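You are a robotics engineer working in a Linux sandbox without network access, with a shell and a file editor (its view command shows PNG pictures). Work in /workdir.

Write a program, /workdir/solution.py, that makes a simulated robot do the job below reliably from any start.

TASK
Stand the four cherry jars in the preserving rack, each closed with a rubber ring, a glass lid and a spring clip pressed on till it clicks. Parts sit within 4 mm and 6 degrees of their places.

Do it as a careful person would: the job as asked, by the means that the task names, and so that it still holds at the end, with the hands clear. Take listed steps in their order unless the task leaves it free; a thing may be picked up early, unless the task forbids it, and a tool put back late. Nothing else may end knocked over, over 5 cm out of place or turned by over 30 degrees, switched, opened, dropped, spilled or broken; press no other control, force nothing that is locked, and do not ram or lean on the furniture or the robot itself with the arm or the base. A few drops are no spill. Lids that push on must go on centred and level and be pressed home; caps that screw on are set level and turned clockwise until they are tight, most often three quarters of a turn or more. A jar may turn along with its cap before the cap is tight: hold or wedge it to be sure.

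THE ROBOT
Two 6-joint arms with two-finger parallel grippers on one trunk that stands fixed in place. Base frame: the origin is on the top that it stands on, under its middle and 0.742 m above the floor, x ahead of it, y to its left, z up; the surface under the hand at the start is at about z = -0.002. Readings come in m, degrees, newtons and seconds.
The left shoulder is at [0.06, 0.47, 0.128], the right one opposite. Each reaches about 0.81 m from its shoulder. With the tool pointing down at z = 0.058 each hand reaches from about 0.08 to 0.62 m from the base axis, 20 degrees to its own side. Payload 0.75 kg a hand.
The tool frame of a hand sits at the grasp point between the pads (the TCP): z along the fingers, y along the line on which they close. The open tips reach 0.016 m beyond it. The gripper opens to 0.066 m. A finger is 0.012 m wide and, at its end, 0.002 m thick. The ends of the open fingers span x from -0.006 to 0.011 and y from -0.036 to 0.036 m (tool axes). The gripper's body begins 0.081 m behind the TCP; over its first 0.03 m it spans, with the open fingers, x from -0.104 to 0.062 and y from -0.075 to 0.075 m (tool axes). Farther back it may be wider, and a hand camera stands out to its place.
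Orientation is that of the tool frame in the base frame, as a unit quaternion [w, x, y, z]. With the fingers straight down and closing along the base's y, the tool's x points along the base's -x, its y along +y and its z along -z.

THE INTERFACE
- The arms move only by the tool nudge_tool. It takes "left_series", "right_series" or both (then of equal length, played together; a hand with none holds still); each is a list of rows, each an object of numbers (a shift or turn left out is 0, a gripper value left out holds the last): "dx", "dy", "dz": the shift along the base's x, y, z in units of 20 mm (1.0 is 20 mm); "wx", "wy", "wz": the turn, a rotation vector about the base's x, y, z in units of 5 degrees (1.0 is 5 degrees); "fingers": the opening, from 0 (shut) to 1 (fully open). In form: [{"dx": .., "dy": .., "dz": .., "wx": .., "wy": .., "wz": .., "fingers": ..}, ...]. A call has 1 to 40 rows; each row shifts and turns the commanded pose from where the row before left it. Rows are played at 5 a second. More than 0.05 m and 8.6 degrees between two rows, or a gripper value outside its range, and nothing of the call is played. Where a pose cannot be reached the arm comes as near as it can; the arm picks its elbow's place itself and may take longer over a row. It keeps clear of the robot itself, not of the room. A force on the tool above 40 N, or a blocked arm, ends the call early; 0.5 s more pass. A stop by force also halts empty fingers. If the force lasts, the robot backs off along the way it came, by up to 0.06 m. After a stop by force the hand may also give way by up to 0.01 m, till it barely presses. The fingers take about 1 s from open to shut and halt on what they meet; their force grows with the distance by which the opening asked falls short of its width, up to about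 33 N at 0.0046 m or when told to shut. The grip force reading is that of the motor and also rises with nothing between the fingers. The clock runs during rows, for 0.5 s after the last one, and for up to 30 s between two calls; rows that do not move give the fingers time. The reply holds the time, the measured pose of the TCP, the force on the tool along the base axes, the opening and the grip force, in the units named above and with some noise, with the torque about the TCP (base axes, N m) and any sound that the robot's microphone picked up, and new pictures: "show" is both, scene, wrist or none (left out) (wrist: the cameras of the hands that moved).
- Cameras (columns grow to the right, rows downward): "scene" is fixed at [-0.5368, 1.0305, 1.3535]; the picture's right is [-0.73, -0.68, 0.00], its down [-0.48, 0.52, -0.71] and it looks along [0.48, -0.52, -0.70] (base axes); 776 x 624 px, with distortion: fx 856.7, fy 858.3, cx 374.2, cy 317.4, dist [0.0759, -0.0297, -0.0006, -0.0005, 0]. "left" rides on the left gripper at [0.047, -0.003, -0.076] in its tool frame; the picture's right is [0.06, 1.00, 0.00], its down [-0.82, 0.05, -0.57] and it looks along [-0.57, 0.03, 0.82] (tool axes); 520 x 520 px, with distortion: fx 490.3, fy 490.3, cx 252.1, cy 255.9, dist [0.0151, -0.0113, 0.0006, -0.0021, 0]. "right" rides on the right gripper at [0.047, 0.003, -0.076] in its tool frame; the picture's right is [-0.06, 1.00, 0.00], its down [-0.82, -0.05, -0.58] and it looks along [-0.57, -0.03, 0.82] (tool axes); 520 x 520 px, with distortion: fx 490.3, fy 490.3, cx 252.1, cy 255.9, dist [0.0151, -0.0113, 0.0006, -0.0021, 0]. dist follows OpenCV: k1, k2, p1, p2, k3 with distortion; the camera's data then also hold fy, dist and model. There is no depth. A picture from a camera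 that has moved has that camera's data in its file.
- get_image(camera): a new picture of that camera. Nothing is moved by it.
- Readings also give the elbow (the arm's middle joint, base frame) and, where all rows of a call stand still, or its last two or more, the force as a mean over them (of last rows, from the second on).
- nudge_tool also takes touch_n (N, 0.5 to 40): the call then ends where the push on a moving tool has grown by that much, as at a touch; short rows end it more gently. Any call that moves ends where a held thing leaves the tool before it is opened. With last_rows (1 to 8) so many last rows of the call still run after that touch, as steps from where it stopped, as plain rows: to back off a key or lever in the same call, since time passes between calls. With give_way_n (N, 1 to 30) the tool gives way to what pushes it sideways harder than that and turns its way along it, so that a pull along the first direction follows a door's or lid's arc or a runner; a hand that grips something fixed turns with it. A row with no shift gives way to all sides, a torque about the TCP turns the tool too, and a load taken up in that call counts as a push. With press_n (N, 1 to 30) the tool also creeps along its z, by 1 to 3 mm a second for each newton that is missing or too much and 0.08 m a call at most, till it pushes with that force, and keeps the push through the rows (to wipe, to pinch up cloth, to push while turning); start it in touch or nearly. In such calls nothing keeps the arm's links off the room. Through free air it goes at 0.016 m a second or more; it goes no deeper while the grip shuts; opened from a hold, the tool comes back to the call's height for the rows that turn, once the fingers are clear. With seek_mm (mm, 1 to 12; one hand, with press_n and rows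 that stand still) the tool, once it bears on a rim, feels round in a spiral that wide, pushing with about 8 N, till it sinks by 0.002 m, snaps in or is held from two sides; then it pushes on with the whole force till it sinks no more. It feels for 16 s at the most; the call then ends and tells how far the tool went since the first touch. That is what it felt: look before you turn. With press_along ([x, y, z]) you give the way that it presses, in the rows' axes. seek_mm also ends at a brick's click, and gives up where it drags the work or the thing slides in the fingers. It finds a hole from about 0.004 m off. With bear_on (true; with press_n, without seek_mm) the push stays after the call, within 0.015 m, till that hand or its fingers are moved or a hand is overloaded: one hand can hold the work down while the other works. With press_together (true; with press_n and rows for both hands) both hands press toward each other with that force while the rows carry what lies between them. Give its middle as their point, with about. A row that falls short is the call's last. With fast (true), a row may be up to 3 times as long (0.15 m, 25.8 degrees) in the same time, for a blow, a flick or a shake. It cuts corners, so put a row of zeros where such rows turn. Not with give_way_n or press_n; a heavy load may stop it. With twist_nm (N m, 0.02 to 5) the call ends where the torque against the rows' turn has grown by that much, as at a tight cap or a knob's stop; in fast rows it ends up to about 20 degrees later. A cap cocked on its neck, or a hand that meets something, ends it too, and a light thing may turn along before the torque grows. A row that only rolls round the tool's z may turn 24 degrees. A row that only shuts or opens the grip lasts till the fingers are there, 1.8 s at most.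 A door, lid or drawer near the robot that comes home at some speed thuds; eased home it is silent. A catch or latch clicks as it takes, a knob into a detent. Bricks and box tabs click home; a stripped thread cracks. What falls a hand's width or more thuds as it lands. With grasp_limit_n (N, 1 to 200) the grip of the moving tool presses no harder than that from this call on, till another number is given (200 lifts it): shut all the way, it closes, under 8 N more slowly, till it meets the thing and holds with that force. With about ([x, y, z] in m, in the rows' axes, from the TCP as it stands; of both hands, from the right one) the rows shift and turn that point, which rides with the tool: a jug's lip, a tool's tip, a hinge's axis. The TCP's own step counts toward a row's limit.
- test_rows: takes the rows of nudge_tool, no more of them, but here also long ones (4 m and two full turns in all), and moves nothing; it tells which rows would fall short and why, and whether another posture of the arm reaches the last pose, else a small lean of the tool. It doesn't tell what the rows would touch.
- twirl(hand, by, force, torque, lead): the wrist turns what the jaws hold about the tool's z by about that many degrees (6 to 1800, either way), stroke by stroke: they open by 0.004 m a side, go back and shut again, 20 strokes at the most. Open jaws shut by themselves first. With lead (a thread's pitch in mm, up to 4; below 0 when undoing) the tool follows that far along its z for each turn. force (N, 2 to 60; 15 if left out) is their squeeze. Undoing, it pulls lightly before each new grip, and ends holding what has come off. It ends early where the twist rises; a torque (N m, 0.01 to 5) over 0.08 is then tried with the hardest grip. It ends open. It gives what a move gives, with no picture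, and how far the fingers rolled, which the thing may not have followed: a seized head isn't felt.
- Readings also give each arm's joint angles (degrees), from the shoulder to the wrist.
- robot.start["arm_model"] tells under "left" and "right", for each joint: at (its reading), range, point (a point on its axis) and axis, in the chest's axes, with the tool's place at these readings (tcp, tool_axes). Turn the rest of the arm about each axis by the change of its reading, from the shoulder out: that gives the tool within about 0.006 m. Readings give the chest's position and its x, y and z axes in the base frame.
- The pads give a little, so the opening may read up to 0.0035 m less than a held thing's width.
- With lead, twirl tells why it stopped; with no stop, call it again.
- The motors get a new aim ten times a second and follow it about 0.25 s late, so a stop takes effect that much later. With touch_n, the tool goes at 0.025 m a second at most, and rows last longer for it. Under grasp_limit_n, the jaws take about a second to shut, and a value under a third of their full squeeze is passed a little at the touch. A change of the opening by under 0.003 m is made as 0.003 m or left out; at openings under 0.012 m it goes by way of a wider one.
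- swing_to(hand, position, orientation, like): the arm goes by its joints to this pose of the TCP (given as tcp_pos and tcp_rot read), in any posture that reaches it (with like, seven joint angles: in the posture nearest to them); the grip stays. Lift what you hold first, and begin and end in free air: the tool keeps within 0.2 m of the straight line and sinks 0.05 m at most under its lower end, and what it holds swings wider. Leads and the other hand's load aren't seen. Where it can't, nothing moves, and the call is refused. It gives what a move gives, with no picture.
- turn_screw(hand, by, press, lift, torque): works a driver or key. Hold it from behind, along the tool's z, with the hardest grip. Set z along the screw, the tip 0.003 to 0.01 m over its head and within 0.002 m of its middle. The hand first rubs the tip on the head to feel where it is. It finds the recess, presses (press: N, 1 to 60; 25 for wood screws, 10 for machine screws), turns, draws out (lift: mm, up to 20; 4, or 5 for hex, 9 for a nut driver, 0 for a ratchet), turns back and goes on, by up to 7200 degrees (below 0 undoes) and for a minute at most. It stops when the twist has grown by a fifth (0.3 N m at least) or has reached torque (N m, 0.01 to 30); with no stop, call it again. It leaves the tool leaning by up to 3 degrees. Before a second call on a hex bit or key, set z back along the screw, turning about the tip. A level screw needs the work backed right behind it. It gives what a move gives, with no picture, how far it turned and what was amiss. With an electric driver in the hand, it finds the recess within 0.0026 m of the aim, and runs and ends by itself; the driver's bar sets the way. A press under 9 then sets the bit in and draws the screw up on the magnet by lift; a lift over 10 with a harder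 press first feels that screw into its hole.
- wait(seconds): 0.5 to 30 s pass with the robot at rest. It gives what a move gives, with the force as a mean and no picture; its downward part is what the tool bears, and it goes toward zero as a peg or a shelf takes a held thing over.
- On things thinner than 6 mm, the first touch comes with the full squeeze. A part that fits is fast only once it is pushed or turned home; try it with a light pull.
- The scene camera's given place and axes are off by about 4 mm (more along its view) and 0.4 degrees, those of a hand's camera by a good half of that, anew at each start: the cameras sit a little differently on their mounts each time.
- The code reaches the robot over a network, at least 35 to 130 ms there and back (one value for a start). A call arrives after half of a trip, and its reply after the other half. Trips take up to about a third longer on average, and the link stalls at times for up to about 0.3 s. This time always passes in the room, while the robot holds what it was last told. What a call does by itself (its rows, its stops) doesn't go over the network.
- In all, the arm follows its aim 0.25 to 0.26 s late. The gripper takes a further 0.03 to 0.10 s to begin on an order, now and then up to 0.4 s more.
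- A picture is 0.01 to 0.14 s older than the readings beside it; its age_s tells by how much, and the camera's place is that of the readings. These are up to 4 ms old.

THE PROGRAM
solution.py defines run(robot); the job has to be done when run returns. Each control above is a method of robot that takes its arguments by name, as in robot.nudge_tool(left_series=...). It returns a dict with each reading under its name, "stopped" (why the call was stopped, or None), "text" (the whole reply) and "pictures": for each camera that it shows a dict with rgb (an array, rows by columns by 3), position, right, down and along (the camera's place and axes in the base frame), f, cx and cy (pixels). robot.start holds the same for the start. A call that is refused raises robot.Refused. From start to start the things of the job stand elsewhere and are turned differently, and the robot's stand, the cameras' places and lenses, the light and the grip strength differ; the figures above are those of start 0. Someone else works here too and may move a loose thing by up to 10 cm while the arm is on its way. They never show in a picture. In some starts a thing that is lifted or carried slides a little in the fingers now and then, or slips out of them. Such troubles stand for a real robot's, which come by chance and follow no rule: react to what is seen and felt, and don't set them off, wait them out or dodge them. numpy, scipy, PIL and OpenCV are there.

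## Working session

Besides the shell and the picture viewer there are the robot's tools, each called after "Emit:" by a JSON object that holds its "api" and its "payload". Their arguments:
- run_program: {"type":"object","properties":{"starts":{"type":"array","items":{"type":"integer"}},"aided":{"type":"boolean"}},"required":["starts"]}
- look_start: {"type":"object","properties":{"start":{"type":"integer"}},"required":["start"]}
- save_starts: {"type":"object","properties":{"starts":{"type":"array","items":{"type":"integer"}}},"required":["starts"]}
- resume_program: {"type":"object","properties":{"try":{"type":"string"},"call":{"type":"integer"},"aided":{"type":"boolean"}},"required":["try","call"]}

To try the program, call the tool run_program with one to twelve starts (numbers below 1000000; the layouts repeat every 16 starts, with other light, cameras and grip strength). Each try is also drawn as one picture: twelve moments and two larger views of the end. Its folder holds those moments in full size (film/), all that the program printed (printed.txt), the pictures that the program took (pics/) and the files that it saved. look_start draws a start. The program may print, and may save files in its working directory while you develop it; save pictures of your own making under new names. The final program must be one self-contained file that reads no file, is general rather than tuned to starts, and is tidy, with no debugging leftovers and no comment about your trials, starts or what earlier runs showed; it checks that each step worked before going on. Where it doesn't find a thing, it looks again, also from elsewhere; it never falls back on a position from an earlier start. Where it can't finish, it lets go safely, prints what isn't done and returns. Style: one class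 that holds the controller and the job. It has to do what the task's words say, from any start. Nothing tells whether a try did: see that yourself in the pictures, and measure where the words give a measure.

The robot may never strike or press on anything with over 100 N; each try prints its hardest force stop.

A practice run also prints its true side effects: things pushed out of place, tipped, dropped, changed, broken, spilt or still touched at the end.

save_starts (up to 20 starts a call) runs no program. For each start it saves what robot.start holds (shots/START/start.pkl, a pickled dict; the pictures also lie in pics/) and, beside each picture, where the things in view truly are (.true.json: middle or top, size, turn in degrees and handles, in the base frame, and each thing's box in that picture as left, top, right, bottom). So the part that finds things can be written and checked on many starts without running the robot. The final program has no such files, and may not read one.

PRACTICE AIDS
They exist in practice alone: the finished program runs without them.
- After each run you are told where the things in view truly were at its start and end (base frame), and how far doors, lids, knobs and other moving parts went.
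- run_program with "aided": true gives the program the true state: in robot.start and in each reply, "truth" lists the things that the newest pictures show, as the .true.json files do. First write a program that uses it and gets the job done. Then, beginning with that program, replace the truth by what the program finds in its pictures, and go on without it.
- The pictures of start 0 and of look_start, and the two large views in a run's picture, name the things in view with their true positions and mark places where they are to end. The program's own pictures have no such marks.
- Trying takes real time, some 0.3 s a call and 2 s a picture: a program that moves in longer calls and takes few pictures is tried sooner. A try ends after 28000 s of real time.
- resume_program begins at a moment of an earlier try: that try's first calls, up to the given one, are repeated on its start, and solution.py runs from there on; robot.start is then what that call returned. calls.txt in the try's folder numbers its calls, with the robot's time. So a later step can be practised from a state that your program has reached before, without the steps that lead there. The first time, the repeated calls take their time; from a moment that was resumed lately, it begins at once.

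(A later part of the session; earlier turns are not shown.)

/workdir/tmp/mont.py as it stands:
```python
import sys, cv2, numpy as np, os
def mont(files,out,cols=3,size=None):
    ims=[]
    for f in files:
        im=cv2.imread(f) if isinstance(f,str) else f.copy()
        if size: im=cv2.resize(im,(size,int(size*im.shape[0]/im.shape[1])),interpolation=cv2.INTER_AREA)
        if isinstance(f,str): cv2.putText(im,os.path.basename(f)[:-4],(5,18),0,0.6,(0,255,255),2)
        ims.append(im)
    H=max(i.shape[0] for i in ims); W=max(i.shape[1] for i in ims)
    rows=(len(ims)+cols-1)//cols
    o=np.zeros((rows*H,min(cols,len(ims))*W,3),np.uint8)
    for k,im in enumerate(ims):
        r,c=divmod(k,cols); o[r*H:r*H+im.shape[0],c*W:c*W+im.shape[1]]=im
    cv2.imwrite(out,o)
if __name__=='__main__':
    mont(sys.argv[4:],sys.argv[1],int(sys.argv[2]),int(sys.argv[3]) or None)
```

```bash
cd /workdir && cat src/a_geom.py src/b_view.py
```

```text
"""Stands four cherry jars in the preserving rack and closes each with ring, lid and clip."""

from itertools import product
from operator import itemgetter
from types import SimpleNamespace as Record

import cv2
import numpy as np
from scipy import ndimage
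from scipy.spatial import cKDTree
from scipy.spatial.transform import Rotation

HANDS = ("left", "right")
OTHER = {"left": "right", "right": "left"}
SIDE = {"left": 1, "right": -1}
UP = np.array([0.0, 0.0, 1.0])
CHANCE = np.random.default_rng(0)


# ---------------------------------------------------------------- poses (4 x 4, m and degrees)

def pose(position=(0, 0, 0), turn=(0, 0, 0)):
    """A pose from a position and a rotation vector or matrix."""
    turn = np.asarray(turn, float)
    result = np.eye(4)
    result[:3, :3] = turn if turn.ndim == 2 else cv2.Rodrigues(np.radians(turn))[0]
    result[:3, 3] = position
    return result


def turned(x=0.0, y=0.0, z=0.0):
    return pose(turn=(x, y, z))


def inverse(frame):
    return pose(-frame[:3, 3] @ frame[:3, :3], frame[:3, :3].T)


def apply(frame, points):
    return np.asarray(points) @ frame[:3, :3].T + frame[:3, 3]


def turn_between(start, end):
    """The rotation vector, in the outer axes, that takes one orientation to another."""
    return Rotation.from_matrix(end[:3, :3] @ start[:3, :3].T).as_rotvec(degrees=True)


def moved(frame, step):
    """A pose shifted along (mm) and turned about (degrees) the outer axes."""
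    return pose(frame[:3, 3] + step[:3] / 1000, (pose(turn=step[3:]) @ frame)[:3, :3])


def difference(start, end):
    """The step that `moved` needs to get from one pose to another."""
    return np.r_[(end - start)[:3, 3] * 1000, turn_between(start, end)]


def blend(start, end, share):
    return moved(start, share * difference(start, end))


def length(vectors):
    return np.linalg.norm(vectors, axis=-1)


def unit(vectors):
    return np.asarray(vectors) / np.maximum(length(vectors), 1e-12)[..., None]


def apart(first, second):
    """The level distance between two poses."""
    return length((first - second)[:2, 3])


def angle(first, second):
    return np.degrees(np.arccos(np.clip(unit(first) @ unit(second), -1, 1)))


def descend(misfit, values, rounds, outlier=3.0, trusted=0):
    """Gauss-Newton; misfits past the first `trusted` count less once they exceed `outlier`."""
    for _ in range(rounds):
        misses = misfit(values)
        slopes = np.column_stack([misfit(values + nudge) - misses
                                  for nudge in np.eye(len(values)) * 1e-3]) * 1e3
        weights = 1 / (1 + (misses / outlier) ** 2)
        weights[:trusted] = 1
        normal = slopes.T * weights
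        values = values - np.linalg.solve(normal @ slopes + 1e-6 * np.eye(len(values)), normal @ misses)
    return values


def box_points(*spans, step=20):
    """Points that fill a box whose spans are given in mm."""
    return np.array(list(product(*(np.linspace(low, high, int(np.ceil((high - low) / step)) + 1)
                                   for low, high in spans)))) / 1000


def downward(position, yaw=0.0, lean=0.0):
    """A tool pointing down whose camera faces `yaw`; `lean` swings the tips that way."""
    return pose(position, (0, 0, yaw)) @ turned(y=180 - lean)


# ---------------------------------------------------------------- arm model

def make_arm(model, chest):
    """Link lengths and joint ranges from the robot's own description; no errors known yet."""
    points = np.array(model["point"]) + chest
    upper = points[3] - points[1]
    return Record(
        shoulder=points[1],
        links=(length(upper), length(points[5] - points[3]), length(model["tcp"] + chest - points[5])),
        crank=90 - angle(upper, np.cross(model["axis"][1], UP)) - model["at"][1],
        limits=np.delete(model["range"], 2, axis=0),
        errors=np.zeros(len(ERROR_SPREAD)))


SOFTNESS = np.array([0.0, 0.203, 0.117, 0.8, 0.5, 0.0])
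PLAY = np.array([0.15, 0.70, 0.22, 0.12, 0.19, 0.16])
PLAY_PER_NM = 0.06
# Joint offsets, base shift (mm) and tilt, camera shift (mm) and turn.
ERROR_SPREAD = np.array([1.5] * 6 + [2.5] * 3 + [0.4] * 2 + [2.0] * 3 + [0.3] * 3)


def link_frames(arm, joints):
    """Poses of the upper arm, forearm, wrist and tool."""
    waist, shoulder, elbow, roll, pitch, twist = joints
    upper = pose(arm.shoulder, (0, 0, waist)) @ turned(y=shoulder + arm.crank)
    fore = upper @ pose((0, 0, arm.links[0]), (0, elbow - arm.crank, 0))
    wrist = fore @ pose((0, 0, arm.links[1]), (0, 0, roll)) @ turned(y=pitch)
    return upper, fore, wrist, wrist @ pose((0, 0, arm.links[2]), (0, 0, twist))


def tool_pose(arm, joints):
    return link_frames(arm, joints)[3]


def joints_for(arm, tool):
    """Elbow-up joint angles for a tool pose; the elbow comes out straight if it is too far."""
    upper, fore, hand = arm.links
    wrist = tool[:3, 3] - hand * tool[:3, 2] - arm.shoulder
    span = np.clip(length(wrist), 0.02, upper + fore - 1e-9)
    waist = np.degrees(np.arctan2(wrist[1], wrist[0]))
    slope = angle(wrist, UP)
    first = slope - np.degrees(np.arccos((upper ** 2 + span ** 2 - fore ** 2) / (2 * upper * span)))
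    second = slope + np.degrees(np.arccos((fore ** 2 + span ** 2 - upper ** 2) / (2 * fore * span)))
    rest = turned(y=-second) @ turned(z=-waist) @ tool
    last = np.degrees([np.arctan2(rest[1, 2], rest[0, 2]), np.arccos(np.clip(rest[2, 2], -1, 1)),
                       np.arctan2(rest[2, 1], -rest[2, 0])])
    return np.array([waist, first - arm.crank, second - first + arm.crank, *last])


def joint_torques(arm, joints, loads):
    """Joint torques from loads, each (link, point on the link, force in the base axes)."""
    frames = link_frames(arm, joints)
    upper, fore, wrist, tool = frames
    axes = np.array([UP, upper[:3, 1], fore[:3, 1], fore[:3, 2], wrist[:3, 1], tool[:3, 2]])
    pivots = np.array([frame[:3, 3] for frame in (upper, upper, fore, wrist, wrist, wrist)])
    torques = np.zeros(6)
    for link, point, force in loads:
        moments = np.cross(apply(frames[link], point) - pivots, force)
        count = (2, 4, 5, 6)[link]
        torques[:count] += (axes * moments).sum(1)[:count]
    return torques


def weight_torques(arm, joints, load=0.0):
    return joint_torques(arm, joints, [
        (0, (0, 0, 0.2), -7.8 * UP), (1, (0, 0, 0.15), -7.4 * UP),
        (3, (-0.012, 0, -0.11), -7.4 * UP), (3, (0, 0, 0), -load * UP)])


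def base_error(arm):
    return pose(arm.shoulder + arm.errors[6:9] / 1000, (*arm.errors[9:11], 0)) @ pose(-arm.shoulder)


def true_tool(arm, joints):
    """Where the tool really is at these joint readings."""
    return base_error(arm) @ tool_pose(arm, joints + arm.errors[:6])


def readings_for(arm, tool):
    """The joint readings at which the tool really has this pose."""
    return joints_for(arm, inverse(base_error(arm)) @ tool) - arm.errors[:6]


def joint_room(arm, tool):
    """Degrees to the nearest joint end, straight elbow or straight wrist."""
    joints = readings_for(arm, tool)
    bend = joints[2] + min(arm.errors[2], 0) - arm.crank
    return min(*(joints - arm.limits[:, 0]), *(arm.limits[:, 1] - joints), (bend - 10) / 2, joints[4] - 12)


def lead_pose(arm, joints, sense, load=0.0):
    """The command at which soft joints with friction, moving in `sense`, get to `joints`."""
    torques = weight_torques(arm, joints, load)
    return tool_pose(arm, joints - SOFTNESS * torques + sense * (PLAY + PLAY_PER_NM * abs(torques)))


# ---------------------------------------------------------------- pictures

def make_view(picture):
    """An undistorted picture with its lens and the camera pose that the robot reports."""
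    lens = np.array([[picture["f"], 0, picture["cx"]],
                     [0, picture.get("fy", picture["f"]), picture["cy"]], [0, 0, 1]])
    axes = np.column_stack([picture["right"], picture["down"], picture["along"]])
    rgb = cv2.undistort(np.ascontiguousarray(picture["rgb"], np.uint8), lens,
                        np.array(picture.get("dist", np.zeros(5)), float))
    return Record(rgb=rgb, lens=lens,
                  pose=pose(picture["position"], Rotation.from_matrix(axes).as_matrix()))


def true_camera(arm, joints, camera):
    """Where a hand camera that is reported at `camera` really is."""
    mount = inverse(tool_pose(arm, joints)) @ camera
    return true_tool(arm, joints) @ mount @ pose(arm.errors[11:14] / 1000, arm.errors[14:])


def project(view, points):
    seen = apply(inverse(view.pose), points) @ view.lens.T
    return seen[..., :2] / np.maximum(seen[..., 2:], 1e-3)


def rays(view, pixels):
    flat = (np.asarray(pixels, float) - view.lens[:2, 2]) / view.lens[[0, 1], [0, 1]]
    return unit(flat @ view.pose[:3, :2].T + view.pose[:3, 2])


def on_level(view, pixels, height):
    """The points at a given height that lie behind these pixels."""
    along = rays(view, pixels)
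    return view.pose[:3, 3] + along * (height - view.pose[2, 3]) / np.minimum(along[..., 2:], -0.05)


def sample(image, pixels, outside=0):
    pixels = np.asarray(pixels, np.float32)
    grid = pixels if pixels.ndim == 3 else pixels[None]
    values = cv2.remap(image, grid, None, cv2.INTER_LINEAR, borderValue=(outside,) * 3)
    return values if pixels.ndim == 3 else values[0]


def level_grid(middle, half, step):
    """A square of points on a level plane; columns run along x and rows along y."""
    ticks = np.arange(-half, half, step)
    return np.stack([*np.meshgrid(ticks, ticks), np.zeros((len(ticks),) * 2)], -1) + middle


def wood_votes(view, grid):
    """For a grid of points: 1 where the colour of the boards shows, -1 where another does, else 0."""
    pixels = project(view, grid)
    red, green, blue = np.log(sample(cv2.blur(view.rgb, (5, 5)), pixels) + 6.0).transpose(2, 0, 1)
    seen = sample(view.free, pixels) * (length(grid - view.pose[:3, 3]) < 0.5)
    return seen * np.where((green - blue > 0.28) & (abs(red - green - 0.28) < 0.28), 1, -1)


# ---------------------------------------------------------------- the rack and its holes

HOLE_PITCH = 0.076 / 6
COLLAR_OFFSET = 0.043


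def dark_dots(view, middle, half=0.15, step=0.0005):
    """Places of hole-sized dark dots on the level plane round `middle`."""
    grid = level_grid(middle, half, step)
    grey = np.log(sample(view.rgb.astype(np.float32).mean(2), project(view, grid)) + 8)
    size = 2.6
    smooth = cv2.GaussianBlur(grey, (0, 0), size)
    xx, yy, xy = (cv2.Sobel(smooth, -1, *order) * size ** 2 / 4 for order in ((2, 0), (0, 2), (1, 1)))
    both = xx + yy
    weaker = both / 2 - np.hypot((xx - yy) / 2, xy)
    peaks = (weaker == ndimage.maximum_filter(weaker, 9)) & (weaker > 0.05) & (weaker > 0.383 * both)
    row, column = np.array(np.nonzero(peaks[1:-1, 1:-1])) + 1
    dots = grid[row, column]
    for axis, (down, right) in enumerate(((0, 1), (1, 0))):
        after, before = both[row + down, column + right], both[row - down, column - right]
        bend = np.maximum(2 * both[row, column] - after - before, 1e-6)
        dots[:, axis] += step * np.clip((after - before) / (2 * bend), -1, 1)
    return dots


def is_hole(cells):
    from_collar = length(np.abs(cells) * HOLE_PITCH - COLLAR_OFFSET)
    ring = (cells ** 2).sum(-1)
    return (ring > 0) & (ring <= 45) & ((from_collar < 0.025) | (from_collar > 0.031))


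def grow_lattice(dots):
    """Which of the dots lie on one square lattice, and their cells on it."""
    pairs = cKDTree(dots).query_pairs(1.2 * HOLE_PITCH, output_type="ndarray")
    steps = dots[pairs[:, 0]] - dots[pairs[:, 1]]
    full = length(steps) > 0.82 * HOLE_PITCH
    best = np.zeros(len(dots), bool), dots
    if full.sum() < 8:
        return best
    turn = np.angle(np.exp(4j * np.arctan2(steps[full, 1], steps[full, 0])).sum(), deg=True) / 4
    axes = turned(z=turn)[:2, :2] / np.median(length(steps[full]))
    flat = np.column_stack([dots, np.ones(len(dots))])
    for seed in np.argsort(-np.bincount(pairs[full].ravel()))[:8]:
        cells = (dots - dots[seed]) @ axes
        for radius in (2.3, 3.5, 5, 8, 14, 14):
            on = (length(cells - cells.round()) < (0.22 if radius < 10 else 0.1)) & (length(cells) < radius)
            if on.sum() < 5:
                break
            warp = cv2.findHomography(dots[on], cells[on].round())[0] if radius > 4 and on.sum() > 15 else None
            if warp is None:
                cells = flat @ np.linalg.lstsq(flat[on], cells[on].round(), rcond=None)[0]
            else:
                cells = cv2.perspectiveTransform(dots[None], warp)[0]
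        if on.sum() == len(np.unique(cells[on].round(), axis=0)) > best[0].sum():
            best = on, cells.round()
    return best


def plate_pose(view, cells, pixels, guess):
    """The rack's pose from matched holes, and how many of them agree with it."""
    points = np.column_stack([cells * HOLE_PITCH, np.zeros(len(cells))])
    start = inverse(view.pose) @ guess
    turn, shift = cv2.Rodrigues(start[:3, :3])[0], start[:3, 3:].copy()
    for _ in range(3):
        if len(points) < 6:
            return guess, 0
        _, turn, shift = cv2.solvePnP(points, pixels, view.lens, None, turn, shift, True)
        misses = length(cv2.projectPoints(points, turn, shift, view.lens, None)[0][:, 0] - pixels)
        keep = misses < max(2.5 * np.median(misses), 0.2)
        points, pixels = points[keep], pixels[keep]
    return view.pose @ pose(shift.ravel(), np.degrees(turn.ravel())), int((misses < 0.6).sum())


def find_rack(view, middle):
    """The pose of the rack's plate, with x most nearly ahead, if its holes show near `middle`."""
    dots = dark_dots(view, middle)
    if len(dots) < 20:
        return None
    on, cells = grow_lattice(dots[:, :2])
    if on.sum() < 20:
        return None
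    dots, cells = dots[on], cells[on]
    second, first = sorted((is_hole(cells + shift).sum(), shift)
                           for shift in product(range(-7, 8), repeat=2))[-2:]
    cells = cells + first[1]
    flat = np.column_stack([cells, np.ones(len(cells))])
    ahead, _, centre = np.linalg.lstsq(flat, dots, rcond=None)[0]
    guess = pose(centre, (0, 0, np.degrees(np.arctan2(ahead[1], ahead[0]))))
    real = is_hole(cells)
    found, count = plate_pose(view, cells[real], project(view, dots[real]), guess)
    if count < 18 or angle(found[:3, 2], UP) > 12:
        return None
    return Record(pose=found, sure=count >= 35 and first[0] - second[0] >= 4)
```

```bash
cd /workdir && cat src/c_fit.py src/e_room.py src/f_parts.py src/z_run.py
```

```text
# ---------------------------------------------------------------- outlines fitted to pictures

FINGER = np.array([(-1, 0, 16), (9, 0, 16), (-1, 3, 16), (9, 3, 16), (-22, 0, -50), (23, 0, -50),
                   (23, 32, -50), (-30, 0, -80), (20, 0, -70), (20, 80, -60), (-40, 80, -80)]) / 1000


def edge_keys(pixels, normals):
    """Places and directions of edges as points whose distance counts both."""
    x, y = normals.T
    return np.column_stack([pixels, 5 * (x * x - y * y), 10 * x * y])


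def find_edges(view):
    """Adds the picture's sharp edges, and where it is not hidden by the fingers."""
    free = np.zeros(view.rgb.shape[:2], np.uint8)
    free[1:-1, 1:-1] = 1
    for side in (1, -1):
        corners = project(view, apply(view.tool, (FINGER + (0, view.gap / 2, 0)) * (1, side, 1)))
        cv2.fillConvexPoly(free, cv2.convexHull(corners.astype(np.int32)), 0)
    view.free = cv2.erode(free, np.ones((9, 9), np.uint8))
    channels = np.sqrt(view.rgb + np.float32(10)) @ np.float32([[1, 1.5, 0.8], [1, -1.5, 0.8], [1, 0, -1.6]])
    smooth = cv2.GaussianBlur(channels, (0, 0), 1.0)
    dx, dy = cv2.Scharr(smooth, -1, 1, 0), cv2.Scharr(smooth, -1, 0, 1)
    doubled = np.dstack([(dx * dx - dy * dy).sum(2), 2 * (dx * dy).sum(2)])
    strength = np.sqrt(length(doubled))
    doubled = cv2.GaussianBlur(doubled, (0, 0), 1.2)
    turn = np.arctan2(doubled[..., 1], doubled[..., 0]) / 2
    normals = np.dstack([np.cos(turn), np.sin(turn)])
    pixels = np.indices(turn.shape)[::-1].transpose(1, 2, 0)
    after, before, beyond, short = (sample(strength, pixels + k * normals) for k in (1, -1, 3.5, -3.5))
    sharp = strength - 1.3 * np.minimum(beyond, short) > 1.5 * np.percentile(strength, 35)
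    keep = (strength > after) & (strength >= before) & sharp & (view.free > 0)
    _, labels, stats, _ = cv2.connectedComponentsWithStats(keep.astype(np.uint8))
    keep &= stats[labels, cv2.CC_STAT_AREA] >= 7
    shift = (after - before) / (2 * np.maximum(2 * strength - after - before, 1e-6))
    view.edges, view.normals = (pixels + normals * shift[..., None])[keep], normals[keep]
    view.tree, view.maps = cKDTree(edge_keys(view.edges, view.normals)), {}


def round_shape(middle, rims, walls=()):
    """The outline of a round part as a function of the eye's place, from measures in mm.

    A rim is (radius, height, side, face): it shows where the wall on that side of it, or the
    face that looks that way, is turned to the eye. A wall is (radius, height) of both its ends.
    The part's origin lies at the height `middle`.
    """
    turns = np.linspace(0, 2 * np.pi, 48, endpoint=False)
    out = np.tile(np.column_stack([np.cos(turns), np.sin(turns), 0 * turns]), (len(rims), 1))
    radius, height, side, face = np.repeat(rims, len(turns), axis=0).T
    points, tangents = (radius[:, None] * out + (height[:, None] - middle) * UP) / 1000, np.cross(UP, out)
    levels = [np.linspace(wall[:2], wall[2:], int((wall[3] - wall[1]) / 3) + 1) for wall in walls]
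    radii, heights = (np.vstack(levels + [np.zeros((0, 2))]) - (0, middle)).T / 1000

    def outline(eye):
        shows = (side * ((eye - points) * out).sum(1) > 0) | (face * (eye[2] - points[:, 2]) >= 0)
        aside = np.arccos(np.minimum(radii / (length(eye[:2]) + 1e-9), 1))
        spots = np.r_[radii * np.exp(1j * aside), radii * np.exp(-1j * aside)] * np.exp(
            1j * np.arctan2(eye[1], eye[0]))
        flanks = np.column_stack([spots.real, spots.imag, np.tile(heights, 2)])[np.tile(aside, 2) > 0.9]
        return np.vstack([points[shows], flanks]), np.vstack([tangents[shows], 0 * flanks + UP])

    return outline


def strip_shape(half_profile, width, thickness):
    """The outline of a bent strip; its middle line lies in x and z, mirrored about x = 0 (mm)."""
    line = np.vstack([np.array(half_profile)[::-1] * (-1, 1), half_profile]) / 1000
    line = np.insert(line, 1, 0, axis=1)
    runs, across = np.diff(line, axis=0), np.array([0, width / 2000, 0])
    faces = unit(np.cross(runs, across))
    points, tangents, skins, rims = [], [], [], []
    for start, run, face in zip(line, runs, faces):
        count = int(round(length(run) / 0.003))
        for step, side, skin in product(range(count), (1, -1), (1, -1)):
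            points.append(start + run * (step + 0.5) / count + side * across + skin * face * thickness / 2000)
            tangents.append(unit(run))
            skins.append(skin * face)
            rims.append(side * across)
    for corner, share in product((0, 1, 2, 3, -4, -3, -2, -1), np.linspace(-0.7, 0.7, 4)):
        face = faces[corner] * np.sign(faces[corner] @ line[corner])
        points.append(line[corner] + share * across + face * thickness / 2000)
        tangents.append(unit(across))
        skins.append(face)
        rims.append(-face if corner in (0, -1) else UP)
    points, tangents, skins, rims = map(np.array, (points, tangents, skins, rims))

    def outline(eye):
        sight = eye - points
        share = ((line[:-1] * faces).sum(1) - points @ faces.T) / (sight @ faces.T + 1e-12)
        hits = points[:, None] + share[..., None] * sight[:, None] - line[:-1]
        along = (hits * runs).sum(2) / (runs ** 2).sum(1)
        hidden = ((share > 0) & (abs(along - 0.5) < 0.5) & (abs(hits[..., 1]) < across[1])).any(1)
        shows = ~hidden & (((sight * skins).sum(1) > 0) | ((sight * rims).sum(1) > 0))
        return points[shows], tangents[shows]

    return outline


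def match_outline(outline, view, frame):
    """For the outline's points in view: pixels off the nearest edge, across it and in all, and
    how the first changes as the part shifts (per mm) and turns (per degree) in the base axes."""
    points, tangents = outline(apply(inverse(frame), view.pose[:3, 3]))
    points, tangents = apply(frame, points), tangents @ frame[:3, :3].T
    pixels = project(view, points)
    shows = sample(view.free, pixels) > 0
    points, tangents, pixels = points[shows], tangents[shows], pixels[shows]
    sight = points - view.pose[:3, 3]
    planes = np.cross(sight, tangents)
    normals = planes @ view.pose[:3, :2]
    slopes = planes * (view.lens[0, 0] / (length(normals) * (sight @ view.pose[:3, 2]) + 1e-12))[:, None]
    normals = unit(normals)
    distances, nearest = view.tree.query(edge_keys(pixels, normals), distance_upper_bound=30)
    offsets = ((np.vstack([view.edges, (0, 0)])[nearest] - pixels) * normals).sum(1)
    return offsets, distances, np.hstack([slopes / 1000, np.radians(np.cross(points - frame[:3, 3], slopes))])


def fit_outline(outline, views, frame, spread, start=None, reaches=(8, 6, 4, 3, 2, 2, 1.5, 1.5, 1, 1)):
    """The pose near `frame` at which the outline lies on edges, and the share of it that does.

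    `spread` tells how far it may be from `frame`, in mm along and degrees about the base axes.
    The share is low where the edges met all run one way.
    """
    found, stiffness = frame if start is None else start, 10 / np.square(spread)
    for reach in reaches:
        offsets, distances, slopes = map(np.concatenate, zip(*(match_outline(outline, view, found)
                                                               for view in views)))
        pull = slopes.T / (1 + (distances / reach) ** 2) ** 2
        astray = difference(frame, found)
        step = np.linalg.solve(pull @ slopes + np.diag(stiffness * reach), pull @ offsets - stiffness * reach * astray)
        found = moved(found, step)
    facing = unit(slopes[:, :2])
    met, whole = (np.linalg.det(facing.T * weights @ facing) for weights in (np.exp(-(distances / 1.6) ** 2), 1))
    return found, np.sqrt(abs(met) / max(whole, (15 * len(views)) ** 2))


def refine(outline, views, frame, spread, tries=24):
    """Like fit_outline, but the best of many fits from jolted poses."""
    best = fit_outline(outline, views, frame, spread)
    for jolt in CHANCE.normal(0, 0.5, (tries, 6)) * spread:
        start = moved(best[0], jolt)
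        best = max(best, fit_outline(outline, views, frame, spread, start), key=itemgetter(1))
    return best


def joined_shape(pieces):
    """The outline of several shapes, each given with its pose in the whole."""
    def outline(eye):
        found = [(frame, *shape(apply(inverse(frame), eye))) for shape, frame in pieces]
        return (np.vstack([apply(frame, points) for frame, points, _ in found]),
                np.vstack([tangents @ frame[:3, :3].T for frame, _, tangents in found]))

    return outline


def card_outline(eye):
    """The foot and the sides of the leaning instruction card."""
    across, slope, share = np.array([0, 1, 0]), np.array([0.5, 0, 0.866]), np.linspace(0, 1, 30)[:, None]
    points = [(share - 0.5) * 0.42 * across] + [share * 0.16 * slope + side * across for side in (0.21, -0.21)]
    return np.vstack(points), np.repeat([across, slope, slope], len(share), axis=0)


DIRECTIONS = 12
RED, ORANGE, GREEN, FREE = range(DIRECTIONS, DIRECTIONS + 4)


def direction(normals):
    return np.arctan2(normals[:, 1], normals[:, 0]) / np.pi * DIRECTIONS


def evidence(view, longest):
    """Half-size maps of how near an edge of each direction lies, of the tints and of the free part.

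    Straight edges that would be over `longest` metres long on the table are left out.
    """
    if longest not in view.maps:
        free = view.free[::2, ::2]
        blank = np.ones((DIRECTIONS, *free.shape), np.uint8)
        column, row = (view.edges.T / 2 + 0.5).astype(int)
        for rounding in (np.floor, np.ceil):
            blank[rounding(direction(view.normals)).astype(int) % DIRECTIONS, row, column] = 0
        lines = cv2.HoughLinesP(1 - blank.min(0), 1, np.pi / 360, 30, maxLineGap=2,
                                minLineLength=longest * view.lens[0, 0] / view.pose[2, 3] / 2)
        for x0, y0, x1, y1 in [] if lines is None else lines[:, 0].tolist():
            for plane in direction(np.array([[y1 - y0, x0 - x1]])).round().astype(int) + (-1, 0, 1):
                cv2.line(blank[plane % DIRECTIONS], (x0, y0), (x1, y1), 1, 2)
        slack = np.clip(0.8 / view.pose[2, 3], 2.2, 5)
        near = np.exp(-(np.array([cv2.distanceTransform(plane, cv2.DIST_L2, 3) for plane in blank]) / slack) ** 2)
        near -= 0.8 * cv2.blur(near.mean(0), (7, 7))
        red, green, blue = np.log(cv2.blur(view.rgb, (3, 3))[::2, ::2] + 6.0).transpose(2, 0, 1)
        tints = [(red - green > 0.6) & (green - blue < 0.3 * (red - green)),
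                 (red - green > 0.38) & (green - blue > 0.15) & (red > 4.5),
                 (2 * green - red - blue > 0.1) & (red - blue < 0.32)]
        view.maps[longest] = np.float32([*near, *tints, free]) * free
    return view.maps[longest]


def tally(kind, view, frame, shifts):
    """For each shift of a pose: edge evidence, outline points in view, tinted points, those in view."""
    maps = evidence(view, kind.longest)
    points, tangents = kind.outline(apply(inverse(frame), view.pose[:3, 3]))
    points = apply(frame, np.vstack([points, kind.tinted])) - view.pose[:3, 3]
    count = len(tangents)
    normals = np.cross(points[:count], tangents @ frame[:3, :3].T) @ view.pose[:3, :2]
    planes = np.r_[direction(normals).round() % DIRECTIONS, [kind.tint] * len(kind.tinted)].astype(int)
    lens = view.lens @ view.pose[:3, :3].T
    seen = np.float32(lens @ points.T)[:, :, None] + np.float32(lens @ shifts.T)[:, None]
    column, row = (seen[:2] / np.maximum(2 * seen[2], 1e-3) + 0.5).astype(np.int32)
    cells = row.clip(0, maps.shape[1] - 1) * maps.shape[2] + column.clip(0, maps.shape[2] - 1)
    found, free = maps.take(cells + planes[:, None] * maps[0].size), maps[FREE].take(cells)
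    return np.array([found[:count].sum(0), free[:count].sum(0), found[count:].sum(0), free[count:].sum(0)])


def in_sight(views, frame, radius=0.02):
    """The views that show most of a place from near enough."""
    points = frame[:3, 3] + radius * np.vstack([np.eye(3), -np.eye(3)])
    return [view for view in views if length((view.pose - frame)[:3, 3]) < 0.56
            and sample(view.free, project(view, points)).sum() >= 4]


def likeness(kind, views, frame, shifts=np.zeros((1, 3))):
    """How well edges and tint suit a part at each shift of a pose."""
    edges, count, tinted, patches = sum(tally(kind, view, frame, shifts) for view in views)
    return edges / (count + 25) * np.minimum(0.15 + 1.7 * (tinted + 0.01) / (patches + 0.01), 1)


def candidates(kind, views, places):
    """Rough poses of a kind of part within 4 cm of places on the table, likeliest first."""
    shifts, found = level_grid((0, 0, 0), 0.04, 0.004).reshape(-1, 3) + (0.002, 0.002, 0), []
    for place in places:
        seeing = in_sight(views, pose(place + 0.015 * UP))
        for stance in stances(kind.rests, kind.step) if seeing else ():
            scores = likeness(kind, seeing, pose(place) @ stance, shifts)
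            for _ in range(2):
                best = scores.argmax()
                found.append((scores[best], pose(place + shifts[best]) @ stance))
                scores[length(shifts - shifts[best]) < 0.03] = 0
    return sorted(found, key=itemgetter(0), reverse=True)


# ---------------------------------------------------------------- room round the gripper

PAD = np.array([0.0038, 0.0, 0.016])
CAMERA_AT = np.array([0.047, 0.0, -0.076])
OPEN = 0.066
BOARD = 0.008
BACK = pose((0, 0, -0.04))
GRIPPER = np.vstack([box_points((-30, 30), (-75, 75), (-105, -81), step=24),
                     box_points((41, 63), (-11, 11), (-94, -72), step=22),
                     box_points((-116, -50), (-23, 23), (-138, -92), step=23),
                     box_points((-38, 22), (-30, 30), (-230, -120), step=30)])


def finger_points(gap):
    depth = np.arange(0, 0.09, 0.011)[:, None]
    inner = [PAD + (x, gap / 2, 0) + depth * (slope, 0, -1) for x, slope in ((-0.005, -0.33), (0.005, 0.21))]
    points = np.vstack(inner + [PAD + (0, gap / 2 + 0.002, 0) + depth * (slope, 0.31, -1) for slope in (-0.2, 0.1)])
    return np.vstack([points, points * (1, -1, 1)])


def clearance(points, posts, card):
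    """The least distance from points to upright cylinders (x, y, radius, top) and to the card."""
    aside = length(points[:, None, :2] - posts[:, :2]) - posts[:, 2]
    behind, across, height = apply(inverse(card), points).T
    from_card = np.max([0.5 * height - 0.87 * behind, abs(across) - 0.215, height - 0.265], axis=0)
    return min(np.maximum(aside, points[:, 2:] - posts[:, 3]).min(), from_card.min())


def own_room(arm, tool, points):
    """The least distance from points on the tool to the arm's own foot and upper arm."""
    upper, _, _, tool = link_frames(arm, readings_for(arm, tool))
    points = apply(tool, points)
    foot, limb = abs(points - arm.shoulder + (0.06, 0, 0.128)) - (0.147, 0.077, 0.077), apply(inverse(upper), points)
    return min(length(foot.clip(0)).min() - 0.018, length(limb - limb[:, 2:].clip(0, 0.3) * UP).min() - 0.05)


def viewpoint(target, distance, yaw, lean=0.0, roll=0.0):
    """A tool pose whose camera has `target` a little above the middle of its picture."""
    tool = downward((0, 0, 0), yaw, lean) @ turned(x=roll)
    return pose(target - apply(tool, CAMERA_AT + distance * unit([-0.45, 0, 0.89]))) @ tool


def raised(frame, height):
    return pose(height * UP) @ frame


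def aloft(arm, tool, level):
    """A tool pose lifted to a level; it leans outward where the elbow would have to stretch."""
    tool = raised(tool, max(level - tool[2, 3], 0))
    upper, fore, hand = arm.links
    reach = tool[:3, 3] - arm.shoulder
    cosine = (reach @ reach + hand ** 2 - (0.965 * (upper + fore)) ** 2) / (2 * hand * length(reach))
    excess = max(angle(tool[:3, 2], reach) - np.degrees(np.arccos(np.clip(cosine, -1, 1))), 0)
    return moved(tool, np.r_[0, 0, 0, excess * unit(np.cross(tool[:3, 2], reach))])


def nearest_joints(arm, tool):
    """Joint readings that come near a pose while keeping off joint ends and straight limbs."""
    low, high = (arm.limits + (3, -3)).T
    low[[2, 4]] = arm.crank + 14, 12
    return np.clip(readings_for(arm, tool), low, high)


def bearing(arm, point):
    return np.degrees(np.arctan2(*(point - arm.shoulder)[1::-1]))


def straight_path(arm, start, goal, step=0.03):
    count = int(max(length((goal - start)[:3, 3]) / step, length(turn_between(start, goal)) / 7)) + 1
    return [nearest_joints(arm, blend(start, goal, (k + 1) / count)) for k in range(count)]


def joint_path(first, last):
    """Joint readings from first to last, three to a row."""
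    return list(np.linspace(first, last, 3 * int(max(abs(last - first) / (4, 4, 6, 8, 8, 8)) + 1) + 1))


# ---------------------------------------------------------------- the parts (measures in mm)

def circle(radius, height, count=12):
    return np.array([apply(turned(z=360 * k / count), (radius, 0, height)) for k in range(count)]) / 1000


def stances(rests, step):
    """Poses on a level top; a rest is the middle's height, the roll and the span of distinct yaws."""
    return [pose((0, 0, height / 1000), (0, 0, yaw)) @ turned(x=roll)
            for height, roll, span in rests for yaw in np.arange(0, max(span, 1), step) - span / 2]


def grips(point, depth, leans, width, force, opening=66, shut=0, yaw=0, cost=0.0, seats=True):
    """Holds on a part that is `width` wide at `point`, which lies `depth` behind the fingertips."""
    return [Record(pose=downward(np.array(point) / 1000, yaw, lean) @ pose(depth / 1000 * UP - PAD),
                   width=width / 1000, opening=opening / 1000, shut=shut / 1000, force=force, cost=cost, seats=seats)
            for lean in leans]


def any_way_round(step):
    return [turned(z=yaw) for yaw in range(0, 360, step)]


JAR = Record(
    name="jar", tint=RED, tinted=np.vstack([circle(12, -15, 6), circle(12, 0, 6)]), longest=0.085, least=0.05,
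    outline=round_shape(36.5, [(29, 64, 1, 1), (29, 58, 1, -1), (26.4, 52, 0, 0), (26.4, 58, 1, -1),
                               (25.4, 4.4, 1, -1), (24.5, 0, 0, -1), (18.5, 73, 0, 1)], [(25.4, 6, 26.4, 50)]),
    hull=np.vstack([circle(26, -36.5), circle(26, -5), circle(29, 27), circle(20, 36.5)]),
    posts=[(0, 0, -16, 29), (0, 0, 16, 30)], rests=[(36.5, 0, 0), (27, 86, 360)], step=12, turns=any_way_round(15),
    grips=(grips((0, 0, 3), 5, range(-60, 91, 10), 52, 200)
           + grips((0, 0, 24.5), 7, range(-60, 91, 15), 56, 200, cost=3)),
    lays=[(36.5, 0, 0), (27, 86, 360)], seat=36.5, hover=22, ledge=-20, drop=0)
RING = Record(
    name="ring", tint=ORANGE, tinted=circle(25.3, 1.2), longest=0.085, least=0.25,
    outline=round_shape(1.2, [(28.5, 2.4, 1, 1), (22, 2.4, -1, 1), (28.5, 0, 1, -1), (22, 0, -1, -1)]),
    hull=np.vstack([circle(28.5, -1.2), circle(28.5, 1.2)]),
    posts=[(0, 0, 0, 29)], rests=[(1.2, 0, 0)], step=12, turns=any_way_round(8),
    # A squeezed ring binds on its peg, so it comes off lying loose on the pads' upper edges.
    grips=(grips((0, 0, 0), 15.2, (0,), 55, 200, shut=55, cost=4)
           + grips((0, 25.2, 0), 1.2, range(-24, 25, 8), 6, 15, opening=20)),
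    lays=[(1.2, 0, 0)], seat=65.2, hover=16, ledge=-0.7, drop=10)
LID = Record(
    name="lid", tint=GREEN, tinted=circle(14, 5), longest=0.085, least=0.2,
    outline=round_shape(6, [(29, 10.8, 1, 1), (28, 12, 1, 1), (29, 0, 1, -1), (22.3, 1, -1, -1),
                            (22.3, 6.6, -1, -1)], [(29, 1, 29, 10)]),
    hull=np.vstack([circle(29, -6), circle(29, 6)]),
    posts=[(0, 0, 0, 29)], rests=[(6, 0, 0)], step=12, turns=any_way_round(15),
    grips=grips((0, 0, 1.5), 5, range(-16, 41, 8), 57, 15),
    lays=[(6, 0, 0)], seat=72.4, hover=13, ledge=-6, drop=0)
CLIP = Record(
    name="clip", tint=FREE, tinted=np.zeros((1, 3)), longest=0.085, least=0.15,
    outline=strip_shape([(7, 10.7), (17.4, 13.3), (28.1, 13.3), (30.8, 9.8), (30.7, -8.7), (33.2, -13.6)], 14.2, 1.4),
    hull=box_points((-33, 33), (-7, 7), (-14, 14), step=28),
    posts=[(x, 0, 2, 17) for x in (-22, 0, 22)], rests=[(14, 0, 180), (7, 90, 360), (14, 180, 180)], step=12,
    turns=any_way_round(180), lays=[(14, 0, 180), (7, 90, 360), (15.1, 11, 360)],
    grips=(grips((0, 0, 10.7), 4.5, range(-40, 41, 10), 13, 20, opening=30)
           + grips((31, 0, -3), 5, (160, 180, 200), 13, 20, opening=30, seats=False)
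           + [grip for leg in (30.7, -30.7) for grip in
              grips((leg, -4, -3), 3.5, (66, 68, 80, 90), 2.5, 20, opening=14, yaw=90, seats=False)
              + grips((leg, -4, 2), 4, (-126, -122, -90), 2.5, 20, opening=14, yaw=-90, seats=False)]),
    seat=69.9, hover=28, ledge=9, drop=0)
KINDS = (JAR, RING, LID, CLIP)
STAND = Record(hull=RING.hull, posts=[(0, 0, 0, 21), (20, 0, 0, 16), (-20, 0, 0, 16)], height=0.02)
CARD = Record(outline=card_outline, tint=FREE, tinted=np.zeros((1, 3)), longest=9, rests=[(0, 0, 36)], step=1.5)
PLATE = round_shape(0, [(97, 0, 1, 1), (97, 0, 1, 1), (10.3, 104.5, 1, 1), (11, 95, 1, -1)])
COLLAR = round_shape(0, [(30.4, 16, 1, 1), (28.6, 16, -1, 1), (27, 0, -1, -1), (30, 0, 1, -1)])


def posts_for(part):
    top = apply(part.pose, part.kind.hull)[:, 2].max()
    return [(*apply(part.pose, post[:3])[:2], post[3], top) for post in np.array(part.kind.posts) / 1000]


def find_parts(kind, views, places, most, is_vacant):
    """Scores and poses of up to `most` and a few more parts of a kind near these places, best first."""
    tried, found, kept = [], [], []
    if kind is RING:
        places = [place + height * UP for place in places for height in (0, STAND.height)]
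    for _, frame in candidates(kind, views, places):
        if len(tried) < 12 * most and sum(apart(frame, other) < 0.04 for other in tried) < 4 and is_vacant(frame):
            tried.append(frame)
    for frame in tried:
        seeing = in_sight(views, frame)
        if seeing:
            frame, share = fit_outline(kind.outline, seeing, frame, (15, 15, 6, 8, 8, 15))
            found.append((share * likeness(kind, seeing, frame)[0], frame))
    for score, frame in sorted(found, key=itemgetter(0), reverse=True):
        if all(apart(frame, other) > 0.035 for _, other in kept):
            kept.append((score, frame))
    return kept


def misplacement(kind, frame, seat):
    """How far a part is beside and above its seat (mm), and how far it is turned from it (degrees)."""
    turn = min(length(turn_between(seat @ way, frame)) for way in kind.turns) if kind is CLIP else 0
    return apart(frame, seat) * 1000, (frame - seat)[2, 3] * 1000, max(turn, angle(frame[:3, 2], UP))


# ---------------------------------------------------------------- the controller and the job

GROUND_STEP = 0.004
GROUND = level_grid((0.3, 0, 0), 0.7, GROUND_STEP)
CALIBRATION_VIEWS = ((0.36, 0, 0, 0), (0.30, 40, 0, 0), (0.34, 75, 0, 20), (0.30, 40, -15, 25), (0.22, 0, 0, 0),
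                     (0.42, 0, 20, 0), (0.34, 0, 5, -30), (0.30, -45, -10, -25), (0.36, -70, -5, -10),
                     (0.34, -20, 10, 25))
SURVEY_VIEWS = [(0.36, turn) for turn in (-82, -58, -34, -10, 14)] + [(0.15, turn) for turn in (20, -15, -50, -85)]
DETOUR = 12


def run(robot):
    Preserver(robot).work()
```

```bash
cd /workdir && cat exp/dbg.py && cat tmp/lib.py && cat tmp/sub.py && cat lg && cat mkres.py && ls runs | tail -30 && df -h . | tail -1
```

```text
import os, sys, time, pickle, threading, traceback
np.set_printoptions(precision=4, suppress=True, linewidth=160)
def watchdog(sec):
    def die():
        print('WATCHDOG',flush=True); os._exit(1)
    t=threading.Timer(sec,die); t.daemon=True; t.start()
def ps(T): return '(%.1f %.1f %.1f'%tuple(T[:3,3]*1000)+' t%.1f'%angle(T[:3,2],UP)+' y%.0f)'%np.degrees(np.arctan2(T[1,0],T[0,0]))
def fmt(v):
    if isinstance(v,(int,bool,str)): return str(v)
    v=np.asarray(v,float)
    return ps(v) if v.ndim==2 else '%.2f'%v if v.ndim==0 else '['+' '.join(('%.1f'%a).replace('-0.0','0').replace('0.0','0') if abs(a)<0.05 else '%.1f'%a for a in v)+']'
class Counted:
    def __init__(s,r): s.r=r; s.n=0; s.start=r.start; s.Refused=r.Refused; s.truth=[]; s.last=None
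    def __getattr__(s,k):
        def f(**a):
            s.n+=1; o=getattr(s.r,k)(**a)
            if k=='get_image': s.truth=(o.get('truth') or [])+(s.truth if s.last==k else [])
            s.last=k
            return o
        return f
class Dbg(Preserver):
    def __init__(s,robot): s.metas=[]; s.plays=[]; s.troubles=0; s.fresh=False; s.seen=[]; super().__init__(Counted(robot))
    def log(s,*a):
        with open('log.txt','a') as f: print('%4.0f'%s.state['time'],'c%d v%d'%(s.robot.n,len(s.metas)),*a,file=f)
    def true(s,name,T):
        c=[t for t in s.robot.truth if t['name'].endswith(name)]
        if not c: return ''
        t=min(c,key=lambda t:length(T[:3,3]-t['centre']))
        return 'TRUE d%s t%d y%d'%(fmt((T[:3,3]-t['centre'])*1000),t['tilt'],t['yaw'])
    def note(s,*a,**k): s.log(*a,*['%s=%s'%(n,fmt(v)) for n,v in k.items()],s.true(a[1],k['frame']) if a[0] in('locate','sits','held') else '')
    def look(s,hand):
        v=super().look(hand); arm=s.arms[hand]
        d={k:getattr(v,k) for k in ('lens','pose','reported','joints','hand','tool','gap')}
        s.metas.append(Record(tag=sys._getframe(1).f_code.co_name+'/'+sys._getframe(2).f_code.co_name,rack=s.rack,card=s.card,truth=s.robot.truth,call=s.robot.n,
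            held=(arm.part.kind.name,arm.held) if arm.part else None,parts=[(p.kind.name,p.pose) for p in s.parts],stacks=[[p.pose for p in k.parts] for k in s.stacks],**d))
        if len(s.metas)%10==0: s.dump()
        return v
    def dump(s): pickle.dump(s.metas,open('views.pkl','wb')); pickle.dump(s.plays,open('plays.pkl','wb'))
    def follow(s,hand,path):
        q0=s.joints(hand); super().follow(hand,path); a=s.arms[hand]
        s.plays.append(Record(hand=hand,before=q0,wanted=path[-1],joints=s.joints(hand),command=joints_for(a,a.command),sense=a.sense,load=a.load,trim=a.trim.copy(),call=s.robot.n,
            force=s.state[hand+'_contact_force'],tag='/'.join(sys._getframe(k).f_code.co_name for k in (1,2,3))))
    def play(s,hand,rows,**o):
        try: super().play(hand,rows,**o)
        finally:
            extra=[l for l in s.state['text'].split('\n') if not l.startswith(('left_','right_','chest','time','left joints allow','right joints allow','stops so far'))]
            if extra: s.log('  TEXT',hand,sys._getframe(3).f_code.co_name,sys._getframe(4).f_code.co_name,ps(s.tool(hand)),extra)
    def creep(s,hand,goal,*a):
        n=s.robot.n; r=super().creep(hand,goal,*a); s.log('  creep',sys._getframe(1).f_code.co_name,s.robot.n-n,fmt(difference(goal,s.tool(hand))[:3]),'F',fmt(s.state[hand+'_contact_force'])); return r
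    def fingers(s,hand,gap,*a):
        T=s.tool(hand); super().fingers(hand,gap,*a); n=sys._getframe(1).f_code.co_name
        if n=='let_go' or gap==0: s.log('  fingers',n,'%.1f'%(s.gap(hand)*1000),s.state[hand+'_finger_force'],fmt(difference(T,s.tool(hand))[:3]))
    def fit_errors(s,sightings):
        r=super().fit_errors(sightings); s.log('cal',len(sightings),r,ps(s.rack))
        pickle.dump(({h:Record(**{k:getattr(a,k) for k in('shoulder','links','crank','limits','errors')}) for h,a in s.arms.items()},s.rack),open('cal.pkl','wb')); return r
    def attempt(s,step,*a):
        if (s.state['time']>LIMIT or s.troubles>=TROUBLES) and step.__name__ !='park' and not(step.__name__=='recover' and s.fresh): return False
        ok=super().attempt(step,*a); s.troubles+=not ok; s.fresh=not ok; return ok
TROUBLES=99
import glob,pickle,sys,os,json,time
exec(''.join(open(f).read() for f in sorted(glob.glob('/workdir/src/[a-y]_*.py'))))
sys.path.insert(0,'/workdir/tmp')
from mont import mont
np.set_printoptions(precision=4, suppress=True, linewidth=170)
def views(run): return [pickle.load(open(f,'rb')) for f in sorted(glob.glob(f'/workdir/runs/{run}/views/*.pkl'))]
def view(run,n): return pickle.load(open(f'/workdir/runs/{run}/views/{n:03d}.pkl','rb'))
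def start(s): return pickle.load(open(f'/workdir/shots/{s}/start.pkl','rb'))
def bgr(v): return np.ascontiguousarray(v.rgb[:,:,::-1])
def prep(v):
    if not hasattr(v,'tree'): find_edges(v)
    return v
def draw(v,outline,T,im=None,col=(0,255,255),k=1):
    im=bgr(v) if im is None else im
    p,_=outline(apply(inverse(T),v.pose[:3,3]))
    for q in project(v,apply(T,p)):
        if abs(q).max()<3000: cv2.circle(im,tuple(int(a) for a in ((q+0.5)*k-0.5)*16),16,col,-1,cv2.LINE_AA,4)
    return im
def ps(T): return ' '.join('%6.1f'%a for a in np.r_[T[:3,3]*1000,np.degrees(T[:2,2])])+' yaw %.1f'%np.degrees(np.arctan2(T[1,0],T[0,0]))
def V(run,idx=None):
    d=f'/workdir/runs/{run}'; P=[f for f in glob.glob(d+'/pics/*.png') if 'scene' not in f and int(os.path.basename(f).split('_')[0])>0]
    P.sort(key=lambda f:int(os.path.basename(f).split('_')[0])); M=sorted(glob.glob(d+'/views/*.pkl')); out=[]
    M=[pickle.load(open(m,'rb')) for m in M] if M else pickle.load(open(d+'/views.pkl','rb'))
    if len(P)==len(M)+1: P=P[1:]
    if len(P)!=len(M): print('count mismatch',len(P),len(M))
    arms,rack=pickle.load(open(d+'/cal.pkl','rb')) if os.path.exists(d+'/cal.pkl') else (None,None)
    for i in (range(len(M)) if idx is None else idx):
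        v=M[i]; j=json.load(open(P[i][:-3]+'json')); j['rgb']=cv2.imread(P[i])[:,:,::-1]; v.rgb=make_view(j).rgb; v.n=i
        if arms: v.pose=true_camera(arms[v.hand],v.joints,v.reported); v.tool=true_tool(arms[v.hand],v.joints); v.rack0=rack
        find_edges(v); out.append(v)
    return out
def truths(s):
    T={}
    for f in glob.glob(f'/workdir/shots/{s%16}/pics/*.true.json'):
        for t in json.load(open(f))['things']: T[(t['name'],tuple(t['centre']))]=t
    return list(T.values())
KN={k.name:k for k in KINDS}
def show(items,cols=4,size=450,overlay=True,out='m.png'):
    ims=[]
    for run,idx in items:
        for x in V(run,idx):
            im=np.uint8(255*(bgr(x)/255.)**0.8)
            if overlay and x.held: draw(x,KN[x.held[0]].outline,x.tool@x.held[1],im)
            cv2.putText(im,'%s v%d %s'%(run[4:],x.n,x.tag),(5,510),0,0.6,(0,255,0),2); ims.append(im)
    mont(ims,out,cols,size)
def offline(run,n):
    """A Preserver with the state at view n (no robot)."""
    d=f'/workdir/runs/{run}'; m=pickle.load(open(d+'/views.pkl','rb'))[n]; arms,_=pickle.load(open(d+'/cal.pkl','rb'))
    s=Preserver(Record(start=start(int(run.split('start')[1])%16))); s.note=lambda *a,**k:print(*a,{n:np.round(v,2) if np.ndim(v)<2 else ps(v) for n,v in k.items()})
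    s.rack,s.card=m.rack,m.card
    s.parts=[Record(kind=KN[n],pose=T,rank=apart(T,s.rack)) for n,T in m.parts]
    for k,ps_ in zip(s.stacks,m.stacks): k.parts=[p for T in ps_ for p in s.parts if np.array_equal(p.pose,T)]
    for h,a in s.arms.items(): a.__dict__.update(arms[h].__dict__)
    return s,m
class F:
    def __init__(s,f): s.f='/workdir/src/'+f; s.s=open(s.f).read()
    def __enter__(s): return s
    def __exit__(s,e,*a):
        if e is None: open(s.f,'w').write(s.s)
    def sub(s,a,b):
        assert s.s.count(a)==1,(s.s.count(a),a); s.s=s.s.replace(a,b)
    def all(s,a,b):
        assert a in s.s,a; s.s=s.s.replace(a,b)
    def cut(s,a,b,new):
        i=s.s.index(a); j=s.s.index(b,i+1) if b else len(s.s); s.s=s.s[:i]+new+s.s[j:]
#!/bin/bash
# lg RUN FROM TO [extra grep -v]
awk -v a=$2 -v b=$3 '$1>=a && $1<=b' /workdir/runs/$1/log.txt | grep -v "rack share\|stops so far: [0-9]*, the hardest at [0-9]* N.]\|sits jar\|survey \|${4:-zzzz}" | sed 's/; the commanded.*//; s/frame=//; s/share=/s/; s/score=/sc/; s/  */ /g' | cut -c1-${W:-170}
# usage: mkres.py RUN VIEW exp/file.py  -> builds solution.py with resumed(robot) holding the state at that view
import sys,pickle,base64,subprocess
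run,n,f=sys.argv[1:]; d=f'/workdir/runs/{run}'
m=pickle.load(open(d+'/views.pkl','rb'))[int(n)]; arms,_=pickle.load(open(d+'/cal.pkl','rb')); m.truth=None
b=base64.b64encode(pickle.dumps((arms,m))).decode()
open('/workdir/exp/_r.py','w').write('''
import base64
def resumed(robot):
    s=Dbg(robot); s.state=robot.wait(seconds=0.5); arms,m=pickle.loads(base64.b64decode("%s"))
    s.rack,s.card=m.rack,m.card; K={k.name:k for k in KINDS}
    s.parts=[Record(kind=K[n],pose=T,rank=apart(T,s.rack)) for n,T in m.parts]
    for k,ps_ in zip(s.stacks,m.stacks): k.parts=[p for T in ps_ for p in s.parts if np.array_equal(p.pose,T)]; k.clicked=len(k.parts)==4
    s.stands=[Record(kind=STAND,pose=pose(p.pose[:3,3])) for p in s.loose(RING)]; s.surveys=1; s.astray=False
    for h,a in s.arms.items():
        a.__dict__.update(arms[h].__dict__); a.command=lead_pose(a,s.joints(h),a.sense); a.parked=h!=m.hand
    pickle.dump((arms,s.rack),open('cal.pkl','wb'))
    return s
'''%b+open(f).read())
subprocess.run(['/workdir/build.sh','exp/_r.py']); print('call',m.call,m.tag)
012_start1
013_start1
014_start1
015_start1
015_start7
015_start9
016_start9
017_start9
018_start9
019_start9
020_start1
020_start7
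020_start9
021_start1
021_start7
021_start9
022_start0
022_start1
023_start0
023_start1
023_start5
023_start9
024_start16
024_start18
024_start19
024_start20
024_start25
024_start26
024_start28
024_start30
/dev/vda        252G  3.9G   78G   5% /
```

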